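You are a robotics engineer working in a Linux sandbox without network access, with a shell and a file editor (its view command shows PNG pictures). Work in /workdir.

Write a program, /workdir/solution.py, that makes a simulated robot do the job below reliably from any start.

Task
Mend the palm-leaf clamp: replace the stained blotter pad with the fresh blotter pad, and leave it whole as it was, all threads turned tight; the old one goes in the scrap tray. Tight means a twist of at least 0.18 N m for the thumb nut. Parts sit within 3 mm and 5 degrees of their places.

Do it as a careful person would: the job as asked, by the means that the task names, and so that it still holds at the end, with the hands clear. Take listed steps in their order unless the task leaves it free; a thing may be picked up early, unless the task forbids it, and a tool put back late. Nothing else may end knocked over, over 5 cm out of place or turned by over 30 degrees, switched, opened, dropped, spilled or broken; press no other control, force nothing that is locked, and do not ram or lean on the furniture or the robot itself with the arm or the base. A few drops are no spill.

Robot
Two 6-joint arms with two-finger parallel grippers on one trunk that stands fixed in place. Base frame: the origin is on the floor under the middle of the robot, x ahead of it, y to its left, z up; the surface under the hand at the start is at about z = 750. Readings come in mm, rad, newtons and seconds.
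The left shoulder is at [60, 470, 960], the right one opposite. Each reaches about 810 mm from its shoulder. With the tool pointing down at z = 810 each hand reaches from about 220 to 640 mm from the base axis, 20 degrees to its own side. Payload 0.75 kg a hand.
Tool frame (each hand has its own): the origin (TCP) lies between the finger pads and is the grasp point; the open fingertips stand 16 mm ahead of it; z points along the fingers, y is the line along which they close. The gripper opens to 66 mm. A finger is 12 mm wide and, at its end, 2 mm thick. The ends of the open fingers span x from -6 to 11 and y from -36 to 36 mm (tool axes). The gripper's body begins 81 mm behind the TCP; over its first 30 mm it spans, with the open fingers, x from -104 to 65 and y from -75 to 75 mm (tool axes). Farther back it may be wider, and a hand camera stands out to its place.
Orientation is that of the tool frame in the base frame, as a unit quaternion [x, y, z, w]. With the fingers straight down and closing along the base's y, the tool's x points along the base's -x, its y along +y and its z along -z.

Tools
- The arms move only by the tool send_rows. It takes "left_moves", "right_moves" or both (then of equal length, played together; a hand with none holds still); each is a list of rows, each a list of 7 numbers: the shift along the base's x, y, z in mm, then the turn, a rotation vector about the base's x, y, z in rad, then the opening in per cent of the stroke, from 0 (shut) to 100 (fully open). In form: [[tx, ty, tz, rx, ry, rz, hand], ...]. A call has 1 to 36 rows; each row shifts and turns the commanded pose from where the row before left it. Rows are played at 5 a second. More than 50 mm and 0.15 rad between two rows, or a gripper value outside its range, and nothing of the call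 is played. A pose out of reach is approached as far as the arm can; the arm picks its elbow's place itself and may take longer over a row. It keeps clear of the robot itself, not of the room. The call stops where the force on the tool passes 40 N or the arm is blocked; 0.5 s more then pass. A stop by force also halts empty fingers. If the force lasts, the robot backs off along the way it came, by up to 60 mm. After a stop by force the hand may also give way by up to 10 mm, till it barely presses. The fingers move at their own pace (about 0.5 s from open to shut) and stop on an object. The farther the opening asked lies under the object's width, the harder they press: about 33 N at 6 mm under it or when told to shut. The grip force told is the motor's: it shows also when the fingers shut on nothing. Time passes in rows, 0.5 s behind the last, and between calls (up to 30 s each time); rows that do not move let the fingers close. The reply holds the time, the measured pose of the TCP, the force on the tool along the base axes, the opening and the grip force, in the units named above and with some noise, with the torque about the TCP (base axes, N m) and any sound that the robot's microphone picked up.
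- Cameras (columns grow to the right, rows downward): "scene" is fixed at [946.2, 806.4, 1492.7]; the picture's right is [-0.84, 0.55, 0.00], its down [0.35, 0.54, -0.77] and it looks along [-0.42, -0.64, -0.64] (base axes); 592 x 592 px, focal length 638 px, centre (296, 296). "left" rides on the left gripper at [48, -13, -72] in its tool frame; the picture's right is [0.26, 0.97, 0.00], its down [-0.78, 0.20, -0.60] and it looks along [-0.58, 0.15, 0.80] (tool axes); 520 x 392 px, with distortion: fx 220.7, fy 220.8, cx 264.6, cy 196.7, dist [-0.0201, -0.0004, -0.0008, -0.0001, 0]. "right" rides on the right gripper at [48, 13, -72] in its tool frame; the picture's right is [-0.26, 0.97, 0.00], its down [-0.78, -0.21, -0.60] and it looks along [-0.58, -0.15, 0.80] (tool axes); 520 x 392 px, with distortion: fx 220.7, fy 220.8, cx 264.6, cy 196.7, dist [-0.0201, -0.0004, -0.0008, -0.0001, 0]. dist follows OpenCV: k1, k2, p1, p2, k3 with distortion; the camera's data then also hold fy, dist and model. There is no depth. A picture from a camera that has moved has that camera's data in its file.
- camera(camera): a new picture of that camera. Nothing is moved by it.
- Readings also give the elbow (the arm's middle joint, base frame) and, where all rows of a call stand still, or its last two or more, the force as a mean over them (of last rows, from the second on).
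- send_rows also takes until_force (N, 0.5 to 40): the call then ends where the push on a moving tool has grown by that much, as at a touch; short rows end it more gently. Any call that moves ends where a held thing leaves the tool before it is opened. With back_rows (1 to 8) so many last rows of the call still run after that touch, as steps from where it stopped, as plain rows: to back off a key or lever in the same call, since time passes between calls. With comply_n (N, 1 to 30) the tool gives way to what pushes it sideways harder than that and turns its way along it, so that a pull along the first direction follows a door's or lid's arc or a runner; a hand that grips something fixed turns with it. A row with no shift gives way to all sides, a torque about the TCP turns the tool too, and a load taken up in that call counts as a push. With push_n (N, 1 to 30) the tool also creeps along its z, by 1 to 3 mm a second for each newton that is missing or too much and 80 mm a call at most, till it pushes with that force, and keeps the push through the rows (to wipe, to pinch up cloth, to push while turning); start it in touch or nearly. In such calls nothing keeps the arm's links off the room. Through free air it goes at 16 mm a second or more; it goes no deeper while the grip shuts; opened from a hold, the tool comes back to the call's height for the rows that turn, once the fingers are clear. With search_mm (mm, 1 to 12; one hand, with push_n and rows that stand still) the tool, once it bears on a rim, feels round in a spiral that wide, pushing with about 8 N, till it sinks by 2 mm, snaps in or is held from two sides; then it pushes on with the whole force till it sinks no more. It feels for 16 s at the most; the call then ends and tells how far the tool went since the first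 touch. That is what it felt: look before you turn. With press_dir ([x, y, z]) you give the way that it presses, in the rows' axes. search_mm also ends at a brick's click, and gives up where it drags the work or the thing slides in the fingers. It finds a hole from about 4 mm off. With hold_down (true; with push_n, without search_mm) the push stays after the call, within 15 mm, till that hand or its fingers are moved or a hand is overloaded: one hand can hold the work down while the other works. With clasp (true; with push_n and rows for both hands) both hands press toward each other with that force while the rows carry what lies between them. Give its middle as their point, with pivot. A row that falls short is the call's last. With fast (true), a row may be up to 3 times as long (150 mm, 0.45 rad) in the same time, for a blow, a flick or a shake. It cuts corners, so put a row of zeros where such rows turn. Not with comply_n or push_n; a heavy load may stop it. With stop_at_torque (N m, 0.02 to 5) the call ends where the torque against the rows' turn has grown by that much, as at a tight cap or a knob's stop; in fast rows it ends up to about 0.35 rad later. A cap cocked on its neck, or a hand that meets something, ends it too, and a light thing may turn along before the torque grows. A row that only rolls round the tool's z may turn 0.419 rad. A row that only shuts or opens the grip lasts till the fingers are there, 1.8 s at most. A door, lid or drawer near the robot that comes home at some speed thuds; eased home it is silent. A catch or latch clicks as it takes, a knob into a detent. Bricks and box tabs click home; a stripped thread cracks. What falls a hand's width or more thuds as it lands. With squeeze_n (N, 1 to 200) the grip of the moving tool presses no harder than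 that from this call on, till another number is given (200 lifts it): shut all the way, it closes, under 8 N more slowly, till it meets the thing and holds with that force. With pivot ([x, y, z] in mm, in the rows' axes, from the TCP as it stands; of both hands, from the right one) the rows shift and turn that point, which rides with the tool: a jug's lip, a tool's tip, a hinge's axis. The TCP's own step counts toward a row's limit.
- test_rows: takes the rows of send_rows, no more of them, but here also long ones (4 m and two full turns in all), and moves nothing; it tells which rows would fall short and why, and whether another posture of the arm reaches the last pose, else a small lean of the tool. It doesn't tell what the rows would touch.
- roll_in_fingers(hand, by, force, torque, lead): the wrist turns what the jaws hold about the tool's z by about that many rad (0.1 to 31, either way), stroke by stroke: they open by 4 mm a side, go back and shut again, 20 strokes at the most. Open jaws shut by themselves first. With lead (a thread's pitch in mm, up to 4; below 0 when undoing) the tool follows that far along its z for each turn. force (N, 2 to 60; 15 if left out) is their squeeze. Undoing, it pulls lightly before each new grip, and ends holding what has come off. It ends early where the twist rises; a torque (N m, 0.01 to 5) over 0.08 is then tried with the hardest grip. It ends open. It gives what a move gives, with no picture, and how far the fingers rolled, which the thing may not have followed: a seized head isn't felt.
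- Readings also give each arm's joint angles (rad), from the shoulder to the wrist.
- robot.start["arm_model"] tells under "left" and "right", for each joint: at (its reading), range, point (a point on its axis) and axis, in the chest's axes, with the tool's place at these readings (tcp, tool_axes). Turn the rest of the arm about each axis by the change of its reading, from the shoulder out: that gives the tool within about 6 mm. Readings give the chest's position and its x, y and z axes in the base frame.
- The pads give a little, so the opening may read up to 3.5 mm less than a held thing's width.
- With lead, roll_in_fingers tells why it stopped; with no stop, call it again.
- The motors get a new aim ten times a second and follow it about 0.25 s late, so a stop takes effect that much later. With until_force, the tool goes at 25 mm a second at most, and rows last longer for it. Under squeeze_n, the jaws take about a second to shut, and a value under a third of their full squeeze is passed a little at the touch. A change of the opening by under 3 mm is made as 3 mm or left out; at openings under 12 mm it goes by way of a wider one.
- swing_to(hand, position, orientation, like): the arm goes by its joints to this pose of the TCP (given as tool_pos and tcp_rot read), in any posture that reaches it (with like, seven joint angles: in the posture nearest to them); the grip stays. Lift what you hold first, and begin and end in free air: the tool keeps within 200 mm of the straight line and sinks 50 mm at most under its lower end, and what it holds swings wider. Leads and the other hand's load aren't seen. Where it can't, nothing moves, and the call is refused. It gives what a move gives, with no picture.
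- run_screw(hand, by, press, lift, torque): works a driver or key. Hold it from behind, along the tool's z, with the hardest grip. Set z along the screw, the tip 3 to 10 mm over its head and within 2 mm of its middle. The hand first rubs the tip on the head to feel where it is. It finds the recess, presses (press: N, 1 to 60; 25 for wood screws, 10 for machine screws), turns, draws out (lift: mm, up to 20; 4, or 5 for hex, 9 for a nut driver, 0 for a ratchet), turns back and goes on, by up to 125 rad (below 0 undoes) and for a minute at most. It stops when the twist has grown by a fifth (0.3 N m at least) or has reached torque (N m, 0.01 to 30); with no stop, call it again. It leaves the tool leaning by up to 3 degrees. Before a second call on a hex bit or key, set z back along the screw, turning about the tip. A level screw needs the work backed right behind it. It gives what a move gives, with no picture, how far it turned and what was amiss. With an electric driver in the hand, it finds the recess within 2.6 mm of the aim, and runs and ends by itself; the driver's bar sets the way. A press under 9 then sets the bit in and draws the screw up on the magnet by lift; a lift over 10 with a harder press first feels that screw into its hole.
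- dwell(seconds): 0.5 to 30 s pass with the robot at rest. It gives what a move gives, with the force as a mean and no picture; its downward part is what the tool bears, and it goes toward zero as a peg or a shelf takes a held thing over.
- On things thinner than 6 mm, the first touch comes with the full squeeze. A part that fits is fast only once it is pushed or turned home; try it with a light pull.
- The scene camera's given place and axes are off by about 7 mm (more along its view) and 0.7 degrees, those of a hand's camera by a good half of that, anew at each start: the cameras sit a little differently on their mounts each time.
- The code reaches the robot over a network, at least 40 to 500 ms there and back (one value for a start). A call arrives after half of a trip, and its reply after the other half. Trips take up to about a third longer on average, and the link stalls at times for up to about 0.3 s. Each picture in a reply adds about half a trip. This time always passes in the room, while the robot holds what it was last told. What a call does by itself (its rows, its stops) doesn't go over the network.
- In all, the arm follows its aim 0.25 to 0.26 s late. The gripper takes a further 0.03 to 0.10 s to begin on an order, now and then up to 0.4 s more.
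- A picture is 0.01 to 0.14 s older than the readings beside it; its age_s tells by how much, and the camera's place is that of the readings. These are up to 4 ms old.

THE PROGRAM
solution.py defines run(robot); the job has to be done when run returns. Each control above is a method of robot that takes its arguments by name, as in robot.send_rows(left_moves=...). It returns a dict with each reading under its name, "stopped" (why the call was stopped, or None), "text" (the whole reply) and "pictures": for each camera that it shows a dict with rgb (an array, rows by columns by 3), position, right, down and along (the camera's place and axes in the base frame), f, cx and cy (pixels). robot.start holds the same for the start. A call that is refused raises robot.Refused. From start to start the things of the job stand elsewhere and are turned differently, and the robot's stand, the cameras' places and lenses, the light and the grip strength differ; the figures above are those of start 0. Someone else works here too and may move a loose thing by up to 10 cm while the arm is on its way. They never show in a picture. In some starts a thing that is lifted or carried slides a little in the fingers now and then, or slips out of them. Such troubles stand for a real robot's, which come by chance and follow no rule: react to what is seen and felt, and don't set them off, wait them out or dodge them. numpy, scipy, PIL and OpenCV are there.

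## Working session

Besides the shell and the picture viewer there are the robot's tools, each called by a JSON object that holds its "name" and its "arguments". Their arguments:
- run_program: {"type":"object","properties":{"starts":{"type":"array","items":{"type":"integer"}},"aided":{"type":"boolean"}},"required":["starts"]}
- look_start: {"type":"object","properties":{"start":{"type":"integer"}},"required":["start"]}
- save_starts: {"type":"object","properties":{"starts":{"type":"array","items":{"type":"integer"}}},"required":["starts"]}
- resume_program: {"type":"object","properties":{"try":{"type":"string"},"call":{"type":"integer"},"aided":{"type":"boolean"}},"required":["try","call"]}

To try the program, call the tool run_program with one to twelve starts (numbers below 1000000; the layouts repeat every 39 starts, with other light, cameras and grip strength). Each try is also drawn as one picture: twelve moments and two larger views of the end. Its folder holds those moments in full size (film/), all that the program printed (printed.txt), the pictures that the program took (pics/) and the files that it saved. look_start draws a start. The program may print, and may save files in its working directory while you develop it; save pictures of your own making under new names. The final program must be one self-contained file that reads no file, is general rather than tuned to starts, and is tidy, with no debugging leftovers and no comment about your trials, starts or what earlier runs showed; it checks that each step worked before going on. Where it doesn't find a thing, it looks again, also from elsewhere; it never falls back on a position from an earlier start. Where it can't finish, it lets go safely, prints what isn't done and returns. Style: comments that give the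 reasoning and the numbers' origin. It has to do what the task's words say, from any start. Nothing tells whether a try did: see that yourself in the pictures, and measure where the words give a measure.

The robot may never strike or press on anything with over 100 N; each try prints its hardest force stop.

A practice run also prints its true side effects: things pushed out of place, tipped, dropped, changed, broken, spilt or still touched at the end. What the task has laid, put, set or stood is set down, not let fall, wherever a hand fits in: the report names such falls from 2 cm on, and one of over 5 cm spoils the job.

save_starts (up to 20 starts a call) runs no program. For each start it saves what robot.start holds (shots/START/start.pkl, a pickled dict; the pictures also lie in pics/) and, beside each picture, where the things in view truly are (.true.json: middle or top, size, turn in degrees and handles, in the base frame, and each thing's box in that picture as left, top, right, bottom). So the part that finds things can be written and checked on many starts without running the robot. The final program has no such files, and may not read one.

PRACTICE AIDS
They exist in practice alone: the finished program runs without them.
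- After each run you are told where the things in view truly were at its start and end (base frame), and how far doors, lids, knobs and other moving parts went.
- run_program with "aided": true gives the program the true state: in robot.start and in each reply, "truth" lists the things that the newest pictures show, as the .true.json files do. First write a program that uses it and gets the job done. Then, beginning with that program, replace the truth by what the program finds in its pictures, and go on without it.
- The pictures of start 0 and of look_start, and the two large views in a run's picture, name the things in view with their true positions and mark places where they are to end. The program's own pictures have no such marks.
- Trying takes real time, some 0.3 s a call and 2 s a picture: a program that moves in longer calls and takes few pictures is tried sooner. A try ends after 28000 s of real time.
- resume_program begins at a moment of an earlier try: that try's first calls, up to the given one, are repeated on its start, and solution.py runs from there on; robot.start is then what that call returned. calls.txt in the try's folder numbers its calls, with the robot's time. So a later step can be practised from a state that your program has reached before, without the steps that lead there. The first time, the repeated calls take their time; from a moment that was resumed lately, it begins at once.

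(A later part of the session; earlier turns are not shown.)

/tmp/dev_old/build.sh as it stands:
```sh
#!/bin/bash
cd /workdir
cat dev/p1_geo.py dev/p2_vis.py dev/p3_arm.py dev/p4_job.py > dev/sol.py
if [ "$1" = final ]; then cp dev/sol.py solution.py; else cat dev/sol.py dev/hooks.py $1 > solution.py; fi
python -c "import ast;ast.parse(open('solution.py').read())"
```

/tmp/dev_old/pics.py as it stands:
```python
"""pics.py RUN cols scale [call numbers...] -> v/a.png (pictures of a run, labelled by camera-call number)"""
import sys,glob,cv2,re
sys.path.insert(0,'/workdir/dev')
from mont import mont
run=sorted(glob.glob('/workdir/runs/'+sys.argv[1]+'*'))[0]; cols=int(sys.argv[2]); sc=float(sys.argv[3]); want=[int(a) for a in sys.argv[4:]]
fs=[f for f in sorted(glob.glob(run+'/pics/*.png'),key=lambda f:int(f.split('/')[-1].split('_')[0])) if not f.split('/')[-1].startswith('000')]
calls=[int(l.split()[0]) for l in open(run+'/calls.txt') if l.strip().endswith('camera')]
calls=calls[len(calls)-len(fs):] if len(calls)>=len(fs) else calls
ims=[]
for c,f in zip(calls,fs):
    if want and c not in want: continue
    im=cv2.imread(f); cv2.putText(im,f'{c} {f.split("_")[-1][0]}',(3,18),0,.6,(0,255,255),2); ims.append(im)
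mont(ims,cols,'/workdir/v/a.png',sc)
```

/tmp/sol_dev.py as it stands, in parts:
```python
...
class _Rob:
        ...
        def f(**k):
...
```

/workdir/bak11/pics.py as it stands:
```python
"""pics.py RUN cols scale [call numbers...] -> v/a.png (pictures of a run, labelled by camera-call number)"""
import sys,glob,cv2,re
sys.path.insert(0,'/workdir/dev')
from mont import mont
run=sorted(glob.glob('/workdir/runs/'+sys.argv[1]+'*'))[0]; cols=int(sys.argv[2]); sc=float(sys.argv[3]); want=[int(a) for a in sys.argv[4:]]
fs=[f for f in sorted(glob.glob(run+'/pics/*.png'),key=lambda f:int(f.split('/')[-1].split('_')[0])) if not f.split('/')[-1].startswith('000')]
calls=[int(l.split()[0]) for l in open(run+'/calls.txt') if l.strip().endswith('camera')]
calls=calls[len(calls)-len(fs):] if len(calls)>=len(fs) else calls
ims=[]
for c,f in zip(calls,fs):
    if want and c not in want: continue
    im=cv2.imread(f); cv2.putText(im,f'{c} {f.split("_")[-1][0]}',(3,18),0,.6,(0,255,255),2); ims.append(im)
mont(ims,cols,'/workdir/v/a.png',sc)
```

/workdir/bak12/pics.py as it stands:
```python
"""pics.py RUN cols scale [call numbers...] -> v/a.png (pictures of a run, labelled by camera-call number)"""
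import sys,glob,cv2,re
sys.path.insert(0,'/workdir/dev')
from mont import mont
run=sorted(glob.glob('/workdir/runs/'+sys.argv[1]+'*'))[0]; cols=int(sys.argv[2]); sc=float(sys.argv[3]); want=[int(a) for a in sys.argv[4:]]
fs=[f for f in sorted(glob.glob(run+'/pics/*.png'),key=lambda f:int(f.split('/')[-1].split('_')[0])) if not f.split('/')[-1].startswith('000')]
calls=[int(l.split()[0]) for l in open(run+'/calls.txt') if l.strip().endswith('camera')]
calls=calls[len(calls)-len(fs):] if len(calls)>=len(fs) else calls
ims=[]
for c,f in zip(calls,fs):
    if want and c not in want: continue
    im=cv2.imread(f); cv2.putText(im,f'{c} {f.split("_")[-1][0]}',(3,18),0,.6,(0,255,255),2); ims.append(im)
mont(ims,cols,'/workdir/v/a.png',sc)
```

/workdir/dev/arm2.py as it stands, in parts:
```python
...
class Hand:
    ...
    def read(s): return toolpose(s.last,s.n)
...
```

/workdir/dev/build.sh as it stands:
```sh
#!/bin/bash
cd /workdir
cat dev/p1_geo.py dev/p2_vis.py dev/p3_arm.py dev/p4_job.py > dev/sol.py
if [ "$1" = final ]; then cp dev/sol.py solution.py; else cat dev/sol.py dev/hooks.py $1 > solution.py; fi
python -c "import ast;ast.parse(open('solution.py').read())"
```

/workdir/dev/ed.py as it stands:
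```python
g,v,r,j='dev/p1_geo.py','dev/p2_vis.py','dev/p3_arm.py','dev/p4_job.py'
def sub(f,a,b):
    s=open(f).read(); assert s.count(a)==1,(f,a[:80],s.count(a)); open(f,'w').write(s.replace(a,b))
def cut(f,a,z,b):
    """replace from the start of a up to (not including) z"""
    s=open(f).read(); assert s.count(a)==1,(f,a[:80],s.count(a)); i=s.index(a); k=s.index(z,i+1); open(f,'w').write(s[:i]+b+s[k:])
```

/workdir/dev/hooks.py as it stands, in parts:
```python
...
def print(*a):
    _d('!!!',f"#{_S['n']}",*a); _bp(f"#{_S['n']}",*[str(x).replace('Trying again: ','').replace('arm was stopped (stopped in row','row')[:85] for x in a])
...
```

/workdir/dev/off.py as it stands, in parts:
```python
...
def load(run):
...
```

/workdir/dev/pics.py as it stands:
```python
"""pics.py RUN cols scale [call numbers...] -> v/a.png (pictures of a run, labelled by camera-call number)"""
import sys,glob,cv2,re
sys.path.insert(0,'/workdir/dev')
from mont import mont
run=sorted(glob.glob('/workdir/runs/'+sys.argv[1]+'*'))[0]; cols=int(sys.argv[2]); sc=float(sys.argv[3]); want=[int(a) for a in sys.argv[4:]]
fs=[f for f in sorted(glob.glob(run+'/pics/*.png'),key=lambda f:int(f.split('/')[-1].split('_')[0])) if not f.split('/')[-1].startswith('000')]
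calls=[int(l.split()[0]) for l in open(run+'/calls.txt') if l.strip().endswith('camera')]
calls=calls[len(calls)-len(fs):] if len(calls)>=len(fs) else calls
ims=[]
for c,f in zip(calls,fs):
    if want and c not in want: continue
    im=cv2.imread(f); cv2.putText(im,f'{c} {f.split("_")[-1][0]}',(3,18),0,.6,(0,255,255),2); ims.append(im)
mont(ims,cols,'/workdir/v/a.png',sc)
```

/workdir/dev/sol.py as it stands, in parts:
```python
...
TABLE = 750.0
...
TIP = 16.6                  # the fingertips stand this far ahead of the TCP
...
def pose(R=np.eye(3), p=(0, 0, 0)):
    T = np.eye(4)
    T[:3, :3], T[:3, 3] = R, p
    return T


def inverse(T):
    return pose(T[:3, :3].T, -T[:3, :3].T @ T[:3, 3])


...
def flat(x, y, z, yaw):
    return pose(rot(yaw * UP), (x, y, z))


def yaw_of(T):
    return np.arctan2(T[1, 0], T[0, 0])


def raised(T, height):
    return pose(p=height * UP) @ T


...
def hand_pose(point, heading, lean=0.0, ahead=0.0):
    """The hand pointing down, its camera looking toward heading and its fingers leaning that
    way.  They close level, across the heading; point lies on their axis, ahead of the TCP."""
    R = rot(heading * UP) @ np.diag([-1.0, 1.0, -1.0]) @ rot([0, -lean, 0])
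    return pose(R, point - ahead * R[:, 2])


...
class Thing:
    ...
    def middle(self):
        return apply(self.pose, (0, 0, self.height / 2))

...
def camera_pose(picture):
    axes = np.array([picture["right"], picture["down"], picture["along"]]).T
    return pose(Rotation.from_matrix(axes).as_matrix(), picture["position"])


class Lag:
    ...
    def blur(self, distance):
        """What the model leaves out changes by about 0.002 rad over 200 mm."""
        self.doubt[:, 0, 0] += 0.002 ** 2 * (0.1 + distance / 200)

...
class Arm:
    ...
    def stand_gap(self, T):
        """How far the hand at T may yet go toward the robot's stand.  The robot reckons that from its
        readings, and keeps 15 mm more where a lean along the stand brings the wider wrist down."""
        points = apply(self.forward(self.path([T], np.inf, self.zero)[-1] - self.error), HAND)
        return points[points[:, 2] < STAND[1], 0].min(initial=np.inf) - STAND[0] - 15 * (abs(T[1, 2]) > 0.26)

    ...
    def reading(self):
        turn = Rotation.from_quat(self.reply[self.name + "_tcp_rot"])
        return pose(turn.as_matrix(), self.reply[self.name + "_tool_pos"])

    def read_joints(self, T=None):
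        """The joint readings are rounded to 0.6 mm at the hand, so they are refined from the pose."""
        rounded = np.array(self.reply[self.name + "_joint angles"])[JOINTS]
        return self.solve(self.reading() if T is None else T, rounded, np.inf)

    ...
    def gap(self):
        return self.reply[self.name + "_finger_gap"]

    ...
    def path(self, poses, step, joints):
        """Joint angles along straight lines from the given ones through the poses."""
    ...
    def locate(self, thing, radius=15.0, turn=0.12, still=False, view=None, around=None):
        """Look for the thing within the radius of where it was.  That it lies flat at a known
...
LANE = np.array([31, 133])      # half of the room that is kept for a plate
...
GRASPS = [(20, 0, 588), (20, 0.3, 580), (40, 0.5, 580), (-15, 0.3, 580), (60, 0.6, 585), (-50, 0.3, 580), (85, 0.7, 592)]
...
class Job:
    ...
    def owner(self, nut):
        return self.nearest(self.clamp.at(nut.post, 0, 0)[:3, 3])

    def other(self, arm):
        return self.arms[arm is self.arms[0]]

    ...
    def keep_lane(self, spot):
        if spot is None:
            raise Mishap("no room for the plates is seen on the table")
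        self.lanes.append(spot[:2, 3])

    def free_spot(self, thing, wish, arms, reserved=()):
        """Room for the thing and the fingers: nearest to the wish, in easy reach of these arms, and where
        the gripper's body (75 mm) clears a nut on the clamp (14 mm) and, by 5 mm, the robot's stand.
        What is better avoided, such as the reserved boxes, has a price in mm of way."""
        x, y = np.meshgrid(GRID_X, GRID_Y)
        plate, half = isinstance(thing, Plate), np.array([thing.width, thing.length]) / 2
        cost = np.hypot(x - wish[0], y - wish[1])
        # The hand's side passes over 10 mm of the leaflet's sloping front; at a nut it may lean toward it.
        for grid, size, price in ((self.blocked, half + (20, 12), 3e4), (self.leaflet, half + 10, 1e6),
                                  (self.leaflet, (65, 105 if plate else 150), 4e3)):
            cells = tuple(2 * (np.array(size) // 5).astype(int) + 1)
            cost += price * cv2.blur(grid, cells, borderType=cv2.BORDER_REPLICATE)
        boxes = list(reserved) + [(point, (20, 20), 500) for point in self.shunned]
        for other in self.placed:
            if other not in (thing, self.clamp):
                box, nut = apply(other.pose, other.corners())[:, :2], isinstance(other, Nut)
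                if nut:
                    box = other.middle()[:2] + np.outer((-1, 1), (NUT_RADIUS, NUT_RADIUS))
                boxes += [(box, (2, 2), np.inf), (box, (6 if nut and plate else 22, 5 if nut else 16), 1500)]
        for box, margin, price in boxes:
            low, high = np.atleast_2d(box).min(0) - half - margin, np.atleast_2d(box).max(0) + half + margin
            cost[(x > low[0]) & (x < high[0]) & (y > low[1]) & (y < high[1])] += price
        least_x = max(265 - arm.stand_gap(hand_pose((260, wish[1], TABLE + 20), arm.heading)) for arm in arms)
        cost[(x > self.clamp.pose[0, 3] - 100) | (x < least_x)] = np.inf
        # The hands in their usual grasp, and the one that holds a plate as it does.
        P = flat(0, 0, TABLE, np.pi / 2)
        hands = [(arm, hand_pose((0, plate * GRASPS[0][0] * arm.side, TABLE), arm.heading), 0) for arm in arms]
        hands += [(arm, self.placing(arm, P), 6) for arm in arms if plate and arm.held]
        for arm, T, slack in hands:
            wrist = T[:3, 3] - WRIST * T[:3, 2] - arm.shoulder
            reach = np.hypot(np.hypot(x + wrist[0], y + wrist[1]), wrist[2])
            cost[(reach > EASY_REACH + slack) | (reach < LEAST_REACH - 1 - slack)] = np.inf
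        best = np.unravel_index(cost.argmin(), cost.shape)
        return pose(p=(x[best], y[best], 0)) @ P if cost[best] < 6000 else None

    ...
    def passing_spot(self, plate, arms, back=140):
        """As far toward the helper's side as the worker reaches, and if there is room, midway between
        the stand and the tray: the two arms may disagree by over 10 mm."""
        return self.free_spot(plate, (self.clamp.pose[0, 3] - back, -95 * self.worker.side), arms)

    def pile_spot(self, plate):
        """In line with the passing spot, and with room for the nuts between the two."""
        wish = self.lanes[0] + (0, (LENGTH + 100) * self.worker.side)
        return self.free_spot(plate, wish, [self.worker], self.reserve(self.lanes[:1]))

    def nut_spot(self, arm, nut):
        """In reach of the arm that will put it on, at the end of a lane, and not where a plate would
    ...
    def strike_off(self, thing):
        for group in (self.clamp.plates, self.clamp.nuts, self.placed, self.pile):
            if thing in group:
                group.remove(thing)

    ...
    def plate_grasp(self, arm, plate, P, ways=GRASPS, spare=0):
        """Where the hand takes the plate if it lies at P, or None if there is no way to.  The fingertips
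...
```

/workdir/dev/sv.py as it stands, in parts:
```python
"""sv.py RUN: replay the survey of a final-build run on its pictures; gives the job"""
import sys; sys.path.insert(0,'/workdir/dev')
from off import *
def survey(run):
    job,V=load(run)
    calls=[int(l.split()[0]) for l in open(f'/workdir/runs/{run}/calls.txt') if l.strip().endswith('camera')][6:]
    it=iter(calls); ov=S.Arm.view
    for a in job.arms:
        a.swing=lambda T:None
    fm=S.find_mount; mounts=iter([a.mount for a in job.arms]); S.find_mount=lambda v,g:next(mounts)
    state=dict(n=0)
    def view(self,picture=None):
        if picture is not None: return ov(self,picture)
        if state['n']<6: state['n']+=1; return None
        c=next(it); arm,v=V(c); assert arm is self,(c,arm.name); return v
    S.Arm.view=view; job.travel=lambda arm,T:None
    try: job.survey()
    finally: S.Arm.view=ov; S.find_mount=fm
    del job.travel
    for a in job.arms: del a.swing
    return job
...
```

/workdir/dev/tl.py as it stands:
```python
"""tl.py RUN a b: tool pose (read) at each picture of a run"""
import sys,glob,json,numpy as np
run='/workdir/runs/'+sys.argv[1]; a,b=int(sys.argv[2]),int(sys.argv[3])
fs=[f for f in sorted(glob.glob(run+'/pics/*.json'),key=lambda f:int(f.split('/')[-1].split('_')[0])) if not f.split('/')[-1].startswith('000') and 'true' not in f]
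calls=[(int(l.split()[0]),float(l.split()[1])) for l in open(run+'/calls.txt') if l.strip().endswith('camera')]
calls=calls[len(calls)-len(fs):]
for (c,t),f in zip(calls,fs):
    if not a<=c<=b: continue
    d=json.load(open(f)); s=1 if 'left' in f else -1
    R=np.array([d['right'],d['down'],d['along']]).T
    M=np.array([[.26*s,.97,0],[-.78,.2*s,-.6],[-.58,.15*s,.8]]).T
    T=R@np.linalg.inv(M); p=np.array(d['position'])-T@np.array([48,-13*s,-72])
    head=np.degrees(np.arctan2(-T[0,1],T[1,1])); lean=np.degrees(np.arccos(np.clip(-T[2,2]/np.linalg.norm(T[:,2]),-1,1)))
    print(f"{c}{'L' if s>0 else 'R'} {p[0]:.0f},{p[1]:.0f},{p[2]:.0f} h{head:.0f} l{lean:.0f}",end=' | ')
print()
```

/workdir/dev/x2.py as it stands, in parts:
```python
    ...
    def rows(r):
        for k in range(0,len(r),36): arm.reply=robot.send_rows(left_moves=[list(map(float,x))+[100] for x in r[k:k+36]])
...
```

View /workdir/v/a.png

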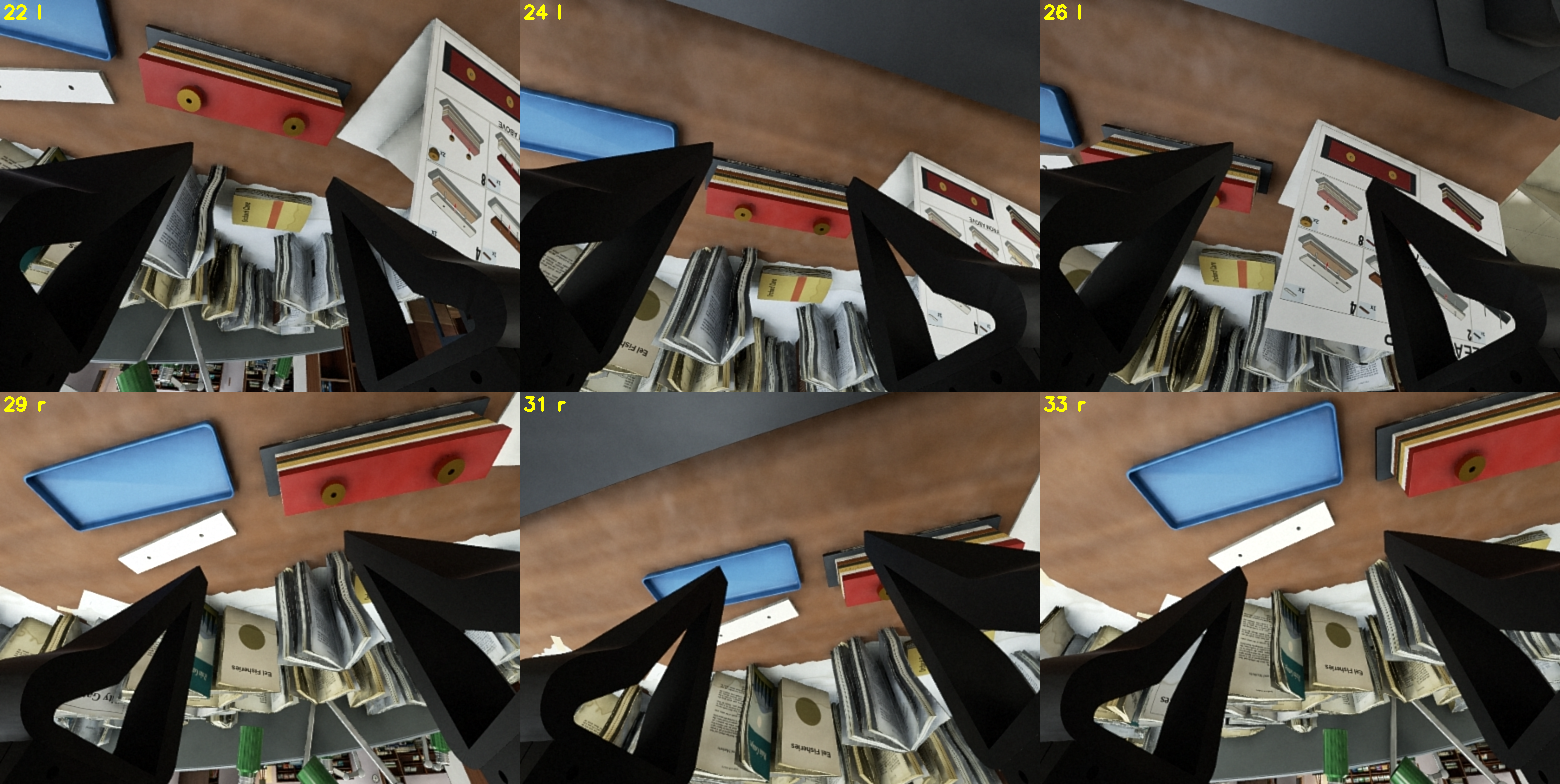

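```bash
cd /workdir && python dev/pics.py 052_start7810 3 1 22 24 26 29 31 33 && cp v/a.png v/b.png && python dev/sv.py 052_start7810
```

```text
clamp [410.   111.64 749.99] tray [ 380.3  -228.9   749.99] 90.13235222855003 fresh [ 508.78 -237.7   750.  ] lanes [array([260., -90.]), array([260., 175.])]
```

View /workdir/v/b.png

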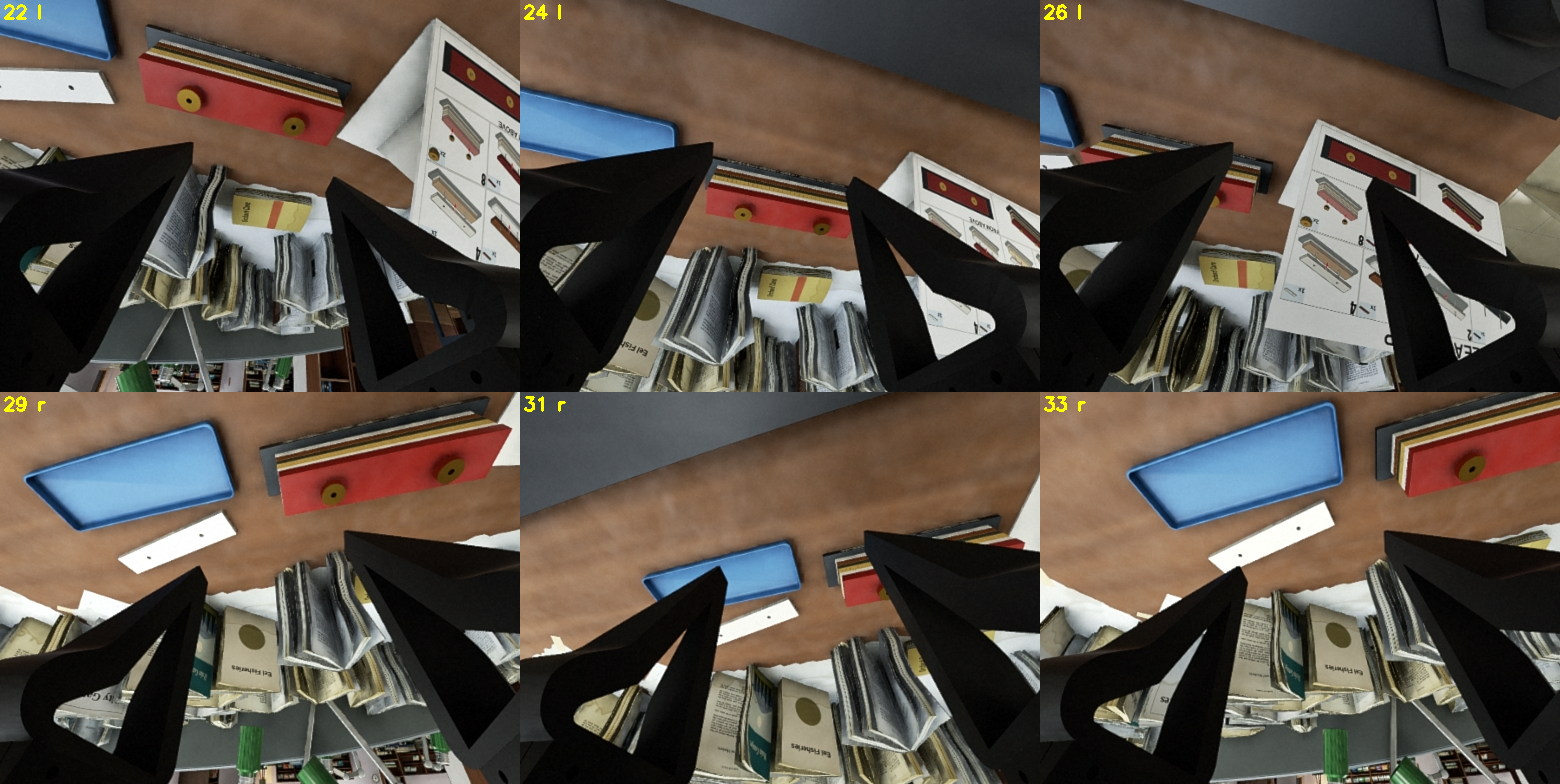

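```bash
cd /workdir && python dev/tl.py 052_start7810 245 299; cat > /tmp/t1.py <<'E'
import sys; sys.path.insert(0,'/workdir/dev')
from sv import *
from sol import *
run='052_start7810'
job=survey(run); _,V=load(run)
L,R=job.arms
def lx(): return [round(265-a.stand_gap(hand_pose((260,-95,TABLE+20),a.heading)),1) for a in job.arms]
print('least x at survey',lx(),np.degrees(L.error),np.degrees(R.error))
calls=[int(l.split()[0]) for l in open(f'/workdir/runs/{run}/calls.txt') if l.strip().endswith('camera')]
fs=[f for f in sorted(glob.glob('/workdir/runs/'+run+'/pics/*.json'),key=lambda f:int(f.split('/')[-1].split('_')[0])) if not f.split('/')[-1].startswith('000') and 'true' not in f]
def view(c,gap=66.):
    d=json.load(open(fs[calls.index(c)])); d['rgb']=cv2.imread(fs[calls.index(c)][:-4]+'png')[...,::-1]; arm=L
    T=camera_pose(d)@inverse(arm.given_mount); q=arm.path([T],np.inf,arm.zero)[-1]
    arm.reply=dict(arm.reply); arm.reply.update({arm.name+'_joint angles':np.insert(q,2,0),arm.name+'_finger_gap':gap,arm.name+'_tool_pos':T[:3,3],arm.name+'_tcp_rot':Rotation.from_matrix(T[:3,:3]).as_quat()})
    return arm.view(d)
job.clamp.nuts.clear(); 
import pickle
for n,p in zip(job.nuts,((305,-35),(305,5))): n.pose=flat(*p,750,0); n.rest=750; job.placed.append(n)
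for _ in range(3):
    pl=job.clamp.plates.pop(); pl.pose=flat(260,175,750,np.pi/2); job.placed.append(pl)
for c in calls[-16:]:
    ok=L.locate(job.clamp,view=view(c)); print(c,ok,job.clamp.pose[:2,3],lx(),np.degrees(L.error))
for dx in (0,-1,-2,-3):
    job.nuts[1].pose[0,3]=305+dx
    print(dx,job.passing_spot(job.stained,job.arms))
E
python /tmp/t1.py
```

```text
247L 262,191,819 h-95 l3 | 249L 410,133,887 h-93 l4 | 251L 408,130,841 h-93 l4 | 255L 409,132,893 h-93 l4 | 257L 263,194,811 h-95 l3 | 263L 262,192,831 h-95 l3 | 265L 411,132,874 h-93 l4 | 267L 408,131,831 h-94 l4 | 271L 408,133,894 h-93 l4 | 273L 262,191,825 h-95 l3 | 279L 264,194,846 h-94 l4 | 281L 408,132,863 h-93 l4 | 284L 408,132,816 h-94 l4 | 288L 409,133,890 h-93 l4 | 292L 261,193,834 h-95 l3 | 298L 263,195,857 h-94 l5 | 
least x at survey [np.float64(258.9), np.float64(250.3)] [-1.59 -0.1  -0.11  4.33  0.3   0.11] [ 0.32  0.28 -0.97 -1.27  1.23 -3.03]
247 False [410.   111.64] [np.float64(258.9), np.float64(250.3)] [-1.59 -0.1  -0.11  4.33  0.3   0.11]
249 False [410.   111.64] [np.float64(258.9), np.float64(250.3)] [-1.59 -0.1  -0.11  4.33  0.3   0.11]
251 False [410.   111.64] [np.float64(258.9), np.float64(250.3)] [-1.59 -0.1  -0.11  4.33  0.3   0.11]
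255 False [410.   111.64] [np.float64(258.9), np.float64(250.3)] [-1.59 -0.1  -0.11  4.33  0.3   0.11]
257 False [410.   111.64] [np.float64(258.9), np.float64(250.3)] [-1.59 -0.1  -0.11  4.33  0.3   0.11]
263 False [410.   111.64] [np.float64(258.9), np.float64(250.3)] [-1.59 -0.1  -0.11  4.33  0.3   0.11]
265 False [410.   111.64] [np.float64(258.9), np.float64(250.3)] [-1.59 -0.1  -0.11  4.33  0.3   0.11]
267 False [410.   111.64] [np.float64(258.9), np.float64(250.3)] [-1.59 -0.1  -0.11  4.33  0.3   0.11]
271 False [410.   111.64] [np.float64(258.9), np.float64(250.3)] [-1.59 -0.1  -0.11  4.33  0.3   0.11]
273 False [410.   111.64] [np.float64(258.9), np.float64(250.3)] [-1.59 -0.1  -0.11  4.33  0.3   0.11]
279 True [408.65 110.7 ] [np.float64(258.7), np.float64(250.3)] [-1.58 -0.11 -0.04  4.36  0.29  0.12]
281 True [407.98 111.56] [np.float64(258.6), np.float64(250.3)] [-1.58 -0.17  0.03  4.33  0.28  0.1 ]
284 True [407.75 111.46] [np.float64(258.7), np.float64(250.3)] [-1.58 -0.16  0.02  4.32  0.29  0.12]
288 False [407.75 111.46] [np.float64(258.7), np.float64(250.3)] [-1.58 -0.16  0.02  4.32  0.29  0.12]
292 False [407.75 111.46] [np.float64(258.7), np.float64(250.3)] [-1.58 -0.16  0.02  4.32  0.29  0.12]
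298 False [407.75 111.46] [np.float64(258.7), np.float64(250.3)] [-1.58 -0.16  0.02  4.32  0.29  0.12]
0 [[  0.  -1.   0. 260.]
 [  1.   0.   0. -90.]
 [  0.   0.   1. 750.]
 [  0.   0.   0.   1.]]
-1 None
-2 None
-3 None
```

```bash
cd /workdir && cat > /tmp/mv.py <<'E'
import glob,pickle,re,numpy as np,sys
# tray / fresh pad true positions first vs last, from dbg logs
n=0
for d in sorted(glob.glob('runs/0[2-5]*_start*')):
    try: t=open(d+'/dbg.txt',errors='ignore').read()
    except: continue
    if 'STEP find the clamp' not in t: continue
    n+=1
    P=[eval(m) for m in re.findall(r'see . scrap tray.*?true (\[[^\]]*\])',t)]
    if P and np.linalg.norm(np.subtract(P[0],P[-1]))>8: print(d,'tray',P[0],P[-1])
print(n)
E
python /tmp/mv.py
```

```text
120
```

```bash
cd /workdir && cat > dev/room.py <<'E'
"""room.py [module]: planner with placement noise and error drift on all saved surveys; counts 'no room'"""
import sys,glob,pickle,copy,importlib.util,collections; sys.path.insert(0,'/workdir/dev')
spec=importlib.util.spec_from_file_location('sol',sys.argv[1] if len(sys.argv)>1 else '/workdir/dev/sol.py'); sol=importlib.util.module_from_spec(spec); sys.modules['sol']=sol; spec.loader.exec_module(sol)
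from sol import *
Job.look_over=Job.finish; rng=np.random.default_rng(0); jobs=[]
for run in sorted(glob.glob('/workdir/runs/0[3-5]*_start*')):
    if int(run.split('/')[-1][:3])<36: continue
    for c in sorted(glob.glob(run+'/ck_*.pkl'),key=lambda f:int(f.split('_')[-1][:-4]))[:3]:
        jb=pickle.load(open(c,'rb'))[0]
        if jb.blocked is not None and len(jb.clamp.nuts)==2 and len(jb.clamp.plates)==6 and jb.fresh.pose is not None: jobs.append((run[-13:],jb)); break
jobs+=[(f[-13:],pickle.load(open(f,'rb'))) for f in glob.glob('/workdir/dev/job_*.pkl')]
N=int(sys.argv[2]) if len(sys.argv)>2 else 4; bad=collections.Counter(); tot=0
def off(S,s=1.8): return flat(*(S[:2,3]+rng.normal(0,s,2)),S[2,3],yaw_of(S)+rng.normal(0,.008))
for name,j0 in jobs:
    out=[]
    for k in range(N):
        job=copy.deepcopy(j0); job.shunned=[]; job.failed=[]; tot+=1; st='lanes'
        for a in job.arms: a.placed=job.placed; a.held=None; a.error=a.error+(k>0)*rng.normal(0,.012,6)*[.3,.3,.3,1,1,1]
        def drift():
            for a in job.arms: a.error=a.error+rng.normal(0,.002,6)
        try:
            job.lanes=[]; job.keep_lane(job.passing_spot(job.stained,job.arms,155)); job.keep_lane(job.pile_spot(job.stained)); drift()
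            for nut in job.nuts:
                st='nut'; job.clamp.nuts.remove(nut); nut.pose=off(job.nut_spot(job.owner(nut),nut)); job.placed.append(nut)
            st='pile'; drift(); S=off(job.pile_spot(job.fresh))
            for _ in range(3):
                b=job.clamp.plates.pop(); b.pose=S; job.placed.append(b); job.pile.append(b); S=raised(off(S,1),b.height)
            st='pile grasp'; assert job.plate_grasp(job.worker,b,b.pose,GRASPS,1) is not None
            for nut in job.nuts:
                if np.any(np.all(np.abs(nut.middle()[:2]-job.lanes)<LANE+10,1)):
                    st='nut again'; bad['(nut moved)']+=1; job.placed.remove(nut); nut.pose=off(job.nut_spot(job.owner(nut),nut)); job.placed.append(nut)
            for plate,giver in ((job.stained,job.worker),(job.fresh,job.other(job.worker))):
                st='pass '+plate.name; drift(); job.strike_off(plate)
                P=flat(410,0,800,np.pi/2); G=hand_pose((410,20*giver.side+rng.normal(0,2),804),giver.heading,0,TIP); giver.held,giver.hold=plate,inverse(G)@P
                S=off(job.passing_spot(plate,job.arms)); giver.held=None
                st='grasp '+plate.name
                if job.plate_grasp(job.other(giver),plate,S,GRASPS,1) is None: bad['(pull clear)']+=1
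                elif job.plate_grasp(job.other(giver),plate,S,GRASPS[:1],1) is None: bad['(other grasp) '+plate.name]+=1
        except (Failure,Mishap,TypeError,AssertionError) as f: bad[st]+=1; out.append((st,np.ravel(job.lanes).tolist()))
    if out: print(name,j0.clamp.pose[:2,3].round(),out)
print(len(jobs),tot,bad)
E
cp /tmp/job.pkl dev/job_7810.pkl; cp dev/sol.py /tmp/old_sol.py; time python dev/room.py /tmp/old_sol.py 6
```

```text
s/036_start83 [426.  64.] [('pass fresh pad', [265.0, -90.0, 270.0, 195.0])]
s/036_start88 [408. 113.] [('pass stained pad', [260.0, -90.0, 260.0, 180.0])]
s/039_start88 [409. 114.] [('pass stained pad', [265.0, -90.0, 265.0, 180.0]), ('pass stained pad', [265.0, -90.0, 265.0, 180.0])]
043_start2350 [409. 114.] [('pass stained pad', [260.0, -90.0, 260.0, 180.0]), ('pass fresh pad', [260.0, -90.0, 260.0, 180.0])]
/job_7810.pkl [410. 112.] [('pass fresh pad', [260.0, -90.0, 260.0, 175.0]), ('pass stained pad', [260.0, -90.0, 260.0, 175.0]), ('pass stained pad', [260.0, -90.0, 255.0, 180.0]), ('pass stained pad', [260.0, -90.0, 260.0, 175.0])]
61 366 Counter({'pass stained pad': 7, '(nut moved)': 4, 'pass fresh pad': 3})
real	1m18.625s
user	1m17.745s
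sys	0m0.092s
```

```bash
cd /workdir && python - <<'E'
import sys
sys.path.insert(0,'dev')
from ed import *
sub(j,'''        the gripper's body (75 mm) clears a nut on the clamp (14 mm) and, by 5 mm, the robot's stand.
        What is better avoided, such as the reserved boxes, has a price in mm of way."""''',
'''        the gripper's body (75 mm) clears a nut on the clamp (14 mm) and the robot's stand.  What is
        better avoided, such as the reserved boxes, has a price in mm of way, but is never ruled out."""''')
sub(j,'''            cost += price * cv2.blur(grid, cells, borderType=cv2.BORDER_REPLICATE)
''','''            cost += price * cv2.blur(grid, cells, borderType=cv2.BORDER_REPLICATE)
        cost[cost > 6000] = np.inf      # a fifth of the room isn't bare, which is more than stray marks make
''')
sub(j,'''        least_x = max(265 - arm.stand_gap(hand_pose((260, wish[1], TABLE + 20), arm.heading)) for arm in arms)
        cost[(x > self.clamp.pose[0, 3] - 100) | (x < least_x)] = np.inf
''','''        stand_gap = x - 260 + min(arm.stand_gap(hand_pose((260, wish[1], TABLE + 20), arm.heading)) for arm in arms)
        cost[stand_gap < 5] += 3000     # the gap changes by a mm or two with the arm's errors
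        cost[(x > self.clamp.pose[0, 3] - 100) | (stand_gap < 2)] = np.inf
''')
sub(j,'''@ P if cost[best] < 6000 else None''','''@ P if np.isfinite(cost[best]) else None''')
E
dev/build.sh final && cp bak18/solution.py solution.py && time python dev/room.py dev/sol.py 12
```

```text
s/036_start88 [408. 113.] [('pass fresh pad', [260.0, -90.0, 260.0, 180.0])]
s/039_start88 [409. 114.] [('pass fresh pad', [255.0, -90.0, 255.0, 180.0]), ('pass stained pad', [260.0, -90.0, 260.0, 180.0]), ('pass stained pad', [265.0, -90.0, 265.0, 180.0]), ('pass stained pad', [265.0, -90.0, 265.0, 180.0]), ('pass stained pad', [265.0, -90.0, 265.0, 180.0]), ('pass stained pad', [265.0, -90.0, 265.0, 180.0]), ('pass stained pad', [270.0, -85.0, 265.0, 180.0])]
043_start2350 [409. 114.] [('pass stained pad', [260.0, -90.0, 260.0, 180.0])]
/job_7810.pkl [410. 112.] [('pass stained pad', [265.0, -90.0, 265.0, 175.0])]
61 732 Counter({'(nut moved)': 13, 'pass stained pad': 8, 'pass fresh pad': 2, '(pull clear)': 1})
real	2m32.353s
user	2m30.930s
sys	0m0.190s
```

```bash
cd /workdir && cat > /tmp/lx.py <<'E'
import sys,glob,pickle; sys.path.insert(0,'/workdir/dev')
import sol
from sol import *
Job.look_over=Job.finish; rows=[]
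for run in sorted(glob.glob('/workdir/runs/0[3-5]*_start*')):
    if int(run.split('/')[-1][:3])<36: continue
    L=[]; j0=None
    for c in sorted(glob.glob(run+'/ck_*.pkl'),key=lambda f:int(f.split('_')[-1][:-4])):
        jb=pickle.load(open(c,'rb'))[0]
        if jb.blocked is not None and jb.fresh.pose is not None:
            j0=j0 or jb
            L.append([260-a.stand_gap(hand_pose((260,-95,TABLE+20),a.heading)) for a in jb.arms])
    if j0 is None or len(j0.clamp.nuts)<2 or len(j0.clamp.plates)<6: continue
    L=np.array(L); s=int(run.split('start')[1])
    j0.shunned=[]
    for a in j0.arms: a.placed=j0.placed
    j0.lanes=[]; j0.keep_lane(j0.passing_spot(j0.stained,j0.arms,155)); j0.keep_lane(j0.pile_spot(j0.stained))
    rows.append((s%39,s,j0.clamp.pose[:2,3].round().tolist(),L[0].round().tolist(),(L.max(0)-L[0]).round(1).tolist(),np.ravel(j0.lanes).astype(int).tolist()))
for r in sorted(rows): 
    if r[2][0]<440: print(*r)
a=np.array([r[3] for r in rows]); print(a.mean(0),a.std(0),np.sort(a.max(1)))
E
python /tmp/lx.py
```

```text
0 78 [406.0, 64.0] [242.0, 240.0] [0.0, 0.1] [250, -95, 255, 250]
0 117 [407.0, 63.0] [241.0, 242.0] [0.2, 0.0] [250, -95, 255, 250]
0 5031 [408.0, 63.0] [241.0, 242.0] [0.0, 0.2] [250, -95, 255, 250]
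0 5070 [407.0, 64.0] [240.0, 240.0] [0.0, 0.2] [250, -95, 255, 250]
4 121 [412.0, 116.0] [244.0, 246.0] [0.1, 0.0] [255, -90, 260, 255]
5 83 [426.0, 64.0] [256.0, 252.0] [0.8, 0.0] [265, -90, 265, 260]
5 2345 [425.0, 61.0] [254.0, 252.0] [0.4, 0.0] [265, -90, 265, 260]
10 88 [408.0, 113.0] [254.0, 243.0] [0.3, 0.0] [260, -90, 260, 180]
10 88 [409.0, 114.0] [255.0, 243.0] [0.4, 1.0] [260, -90, 260, 180]
10 2350 [409.0, 114.0] [253.0, 245.0] [0.5, 0.2] [260, -90, 260, 180]
12 90 [411.0, 15.0] [244.0, 243.0] [0.0, 0.4] [255, -90, 260, 255]
12 129 [412.0, 15.0] [243.0, 244.0] [0.0, 0.7] [255, -90, 260, 255]
12 5043 [412.0, 14.0] [242.0, 243.0] [0.0, 1.2] [255, -90, 260, 255]
16 94 [415.0, 15.0] [243.0, 244.0] [0.0, 0.7] [260, -90, 260, 255]
16 2356 [415.0, 15.0] [243.0, 244.0] [0.2, 0.3] [260, -90, 260, 255]
22 100 [409.0, -35.0] [236.0, 243.0] [0.5, 0.4] [250, 95, 255, -250]
22 139 [410.0, -37.0] [238.0, 245.0] [0.5, 0.1] [255, 90, 260, -255]
22 1036 [410.0, -37.0] [237.0, 244.0] [0.2, 0.7] [255, 90, 260, -255]
22 2362 [408.0, -37.0] [237.0, 246.0] [0.4, 0.3] [255, 90, 260, -255]
22 5053 [409.0, -35.0] [238.0, 242.0] [0.0, 0.8] [250, 95, 255, -250]
22 5092 [409.0, -37.0] [236.0, 244.0] [0.2, 0.4] [250, 95, 255, -250]
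27 1002 [419.0, 16.0] [244.0, 245.0] [0.1, 0.1] [265, -90, 265, 260]
30 108 [405.0, 163.0] [239.0, 241.0] [0.1, 4.9] [250, -95, 255, 250]
30 108 [406.0, 163.0] [240.0, 241.0] [0.1, 4.2] [250, -95, 255, 250]
30 1005 [406.0, 162.0] [240.0, 241.0] [0.1, 5.1] [250, -95, 255, 250]
32 149 [413.0, 164.0] [246.0, 255.0] [0.6, 2.0] [260, -90, 260, 255]
32 2372 [413.0, 164.0] [246.0, 251.0] [0.6, 5.3] [260, -90, 260, 255]
[242.43333333 243.81666667] [5.16193332 3.91361583] [239. 240. 240. 241. 241. 241. 241. 241. 241. 241. 242. 242. 242. 242.
 242. 242. 242. 242. 242. 242. 243. 243. 243. 243. 243. 243. 243. 243.
 243. 244. 244. 244. 244. 244. 244. 244. 244. 244. 245. 245. 245. 245.
 245. 245. 246. 246. 246. 249. 249. 250. 251. 253. 254. 254. 254. 255.
 255. 255. 256. 259.]
```

```bash
cd /workdir && python - <<'E'
import sys
sys.path.insert(0,'dev')
from ed import *
sub(j,'''        cost[stand_gap < 5] += 3000     # the gap changes by a mm or two with the arm's errors
''','''        cost[stand_gap < 3.5] += 3000       # the gap may yet shrink by a mm or so with the arm's errors
''')
E
dev/build.sh final && cp bak18/solution.py solution.py && sed -i 's/rng.normal(0,.012,6)/rng.normal(0,.005,6)/' dev/room.py && time python dev/room.py dev/sol.py 12
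```

```text
s/036_start88 [408. 113.] [('pass fresh pad', [260.0, -90.0, 260.0, 180.0])]
s/039_start88 [409. 114.] [('pass stained pad', [265.0, -90.0, 265.0, 180.0]), ('pass stained pad', [260.0, -90.0, 260.0, 180.0]), ('pass stained pad', [265.0, -90.0, 265.0, 180.0])]
043_start2350 [409. 114.] [('pass fresh pad', [260.0, -90.0, 260.0, 180.0])]
/job_7810.pkl [410. 112.] [('pass stained pad', [260.0, -90.0, 260.0, 175.0]), ('pass stained pad', [260.0, -90.0, 260.0, 175.0]), ('pass fresh pad', [260.0, -90.0, 260.0, 175.0])]
61 732 Counter({'(nut moved)': 5, 'pass stained pad': 5, 'pass fresh pad': 3, '(pull clear)': 2, '(other grasp) fresh pad': 1})
real	2m33.883s
user	2m32.680s
sys	0m0.075s
```

```bash
cd /workdir && python - <<'E'
import sys
sys.path.insert(0,'dev')
from ed import *
sub(j,'''(stand_gap < 2)] = np.inf''','''(stand_gap < -1)] = np.inf''')
sub(j,'''        cost[stand_gap < 3.5] += 3000       # the gap may yet shrink by a mm or so with the arm's errors
''','''        cost[stand_gap < 3.5] += 5000       # the gap may yet shrink by a mm or two with the arm's errors
''')
E
dev/build.sh final && cp bak18/solution.py solution.py && sed -i 's/^N=int/jobs=[(n,b) for n,b in jobs if len(sys.argv)<4 or b.clamp.pose[0,3]<440 and abs(b.clamp.pose[1,3]-115)<10]\nN=int/' dev/room.py && time python dev/room.py dev/sol.py 60 tight
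```

```text
s/039_start88 [409. 114.] [('pass fresh pad', [260.0, -90.0, 260.0, 180.0]), ('pass stained pad', [265.0, -90.0, 265.0, 180.0]), ('pass stained pad', [260.0, -90.0, 260.0, 180.0]), ('pass stained pad', [265.0, -90.0, 265.0, 180.0])]
043_start2350 [409. 114.] [('pass fresh pad', [260.0, -90.0, 260.0, 180.0])]
/job_7810.pkl [410. 112.] [('pass stained pad', [265.0, -90.0, 265.0, 175.0]), ('pass stained pad', [265.0, -90.0, 265.0, 175.0])]
5 300 Counter({'(nut moved)': 13, '(pull clear)': 10, 'pass stained pad': 5, 'pass fresh pad': 2})
real	1m2.411s
user	1m1.998s
sys	0m0.110s
```

```bash
cd /workdir && dev/build.sh && timeout 300 python dev/smoke.py 2>&1 | tail -2; for s in 10 22 11; do timeout 200 python dev/mock.py $s | tail -1 | cut -c1-420; done; dev/build.sh final && awk 'length>122' solution.py | wc -l && sed -n '/def free_spot/,/return pose/p' solution.py && mkdir -p bak19 && cp dev/p1_geo.py dev/p2_vis.py dev/p3_arm.py dev/p4_job.py dev/hooks.py solution.py bak19/; md5sum solution.py
```

```text
#0 On the way out: no.
END None
549 998 808 {'left nut': np.float64(-0.2827161612172853), 'right nut': np.float64(-0.28269652769463893)} {'clamp': array([410., 115., 750.]), 'fresh pad': array([409.8, 115.5, 788. ]), 'scrap tray': array([ 380., -225.,  750.]), 'stained pad': array([ 380.4, -224.6,  754. ]), 'pale bundle': array([409.9, 115.5, 798. ]), 'top pad': array([410.1, 115.5, 811. ]), 'board': array([410. , 115.4, 821. ]), 'left nut': array(
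522 953 709 {'left nut': np.float64(-0.2827742528184731), 'right nut': np.float64(-0.282520929619259)} {'clamp': array([410., -35., 750.]), 'fresh pad': array([410.1, -35.5, 788. ]), 'scrap tray': array([ 380., -375.,  750.]), 'stained pad': array([ 380.5, -374.9,  754. ]), 'pale bundle': array([409.9, -35.5, 798. ]), 'top pad': array([410.1, -35.5, 811. ]), 'board': array([410.2, -35.3, 821. ]), 'left nut': array([4
667 1268 813 {'left nut': np.float64(-0.28271221917164235), 'right nut': np.float64(-0.3005788538237071)} {'clamp': array([510., 165., 750.]), 'fresh pad': array([509.9, 165.4, 788. ]), 'scrap tray': array([ 480., -175.,  750.]), 'stained pad': array([ 480.4, -174.6,  754. ]), 'pale bundle': array([509.8, 165.6, 798. ]), 'top pad': array([510. , 165.5, 811. ]), 'board': array([510. , 165.5, 821. ]), 'left nut': array
0
    def free_spot(self, thing, wish, arms, reserved=()):
        """Room for the thing and the fingers: nearest to the wish, in easy reach of these arms, and where
        the gripper's body (75 mm) clears a nut on the clamp (14 mm) and the robot's stand.  What is
        better avoided, such as the reserved boxes, has a price in mm of way, but is never ruled out."""
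        x, y = np.meshgrid(GRID_X, GRID_Y)
        plate, half = isinstance(thing, Plate), np.array([thing.width, thing.length]) / 2
        cost = np.hypot(x - wish[0], y - wish[1])
        # The hand's side passes over 10 mm of the leaflet's sloping front; at a nut it may lean toward it.
        for grid, size, price in ((self.blocked, half + (20, 12), 3e4), (self.leaflet, half + 10, 1e6),
                                  (self.leaflet, (65, 105 if plate else 150), 4e3)):
            cells = tuple(2 * (np.array(size) // 5).astype(int) + 1)
            cost += price * cv2.blur(grid, cells, borderType=cv2.BORDER_REPLICATE)
        cost[cost > 6000] = np.inf      # a fifth of the room isn't bare, which is more than stray marks make
        boxes = list(reserved) + [(point, (20, 20), 500) for point in self.shunned]
        for other in self.placed:
            if other not in (thing, self.clamp):
                box, nut = apply(other.pose, other.corners())[:, :2], isinstance(other, Nut)
                if nut:
                    box = other.middle()[:2] + np.outer((-1, 1), (NUT_RADIUS, NUT_RADIUS))
                boxes += [(box, (2, 2), np.inf), (box, (6 if nut and plate else 22, 5 if nut else 16), 1500)]
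        for box, margin, price in boxes:
            low, high = np.atleast_2d(box).min(0) - half - margin, np.atleast_2d(box).max(0) + half + margin
            cost[(x > low[0]) & (x < high[0]) & (y > low[1]) & (y < high[1])] += price
        stand_gap = x - 260 + min(arm.stand_gap(hand_pose((260, wish[1], TABLE + 20), arm.heading)) for arm in arms)
        cost[stand_gap < 3.5] += 5000       # the gap may yet shrink by a mm or two with the arm's errors
        cost[(x > self.clamp.pose[0, 3] - 100) | (stand_gap < -1)] = np.inf
        # The hands in their usual grasp, and the one that holds a plate as it does.
        P = flat(0, 0, TABLE, np.pi / 2)
        hands = [(arm, hand_pose((0, plate * GRASPS[0][0] * arm.side, TABLE), arm.heading), 0) for arm in arms]
        hands += [(arm, self.placing(arm, P), 6) for arm in arms if plate and arm.held]
        for arm, T, slack in hands:
            wrist = T[:3, 3] - WRIST * T[:3, 2] - arm.shoulder
            reach = np.hypot(np.hypot(x + wrist[0], y + wrist[1]), wrist[2])
            cost[(reach > EASY_REACH + slack) | (reach < LEAST_REACH - 1 - slack)] = np.inf
        best = np.unravel_index(cost.argmin(), cost.shape)
        return pose(p=(x[best], y[best], 0)) @ P if np.isfinite(cost[best]) else None
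f6e4015bb4072ccc614a14e3985c981d  solution.py
```

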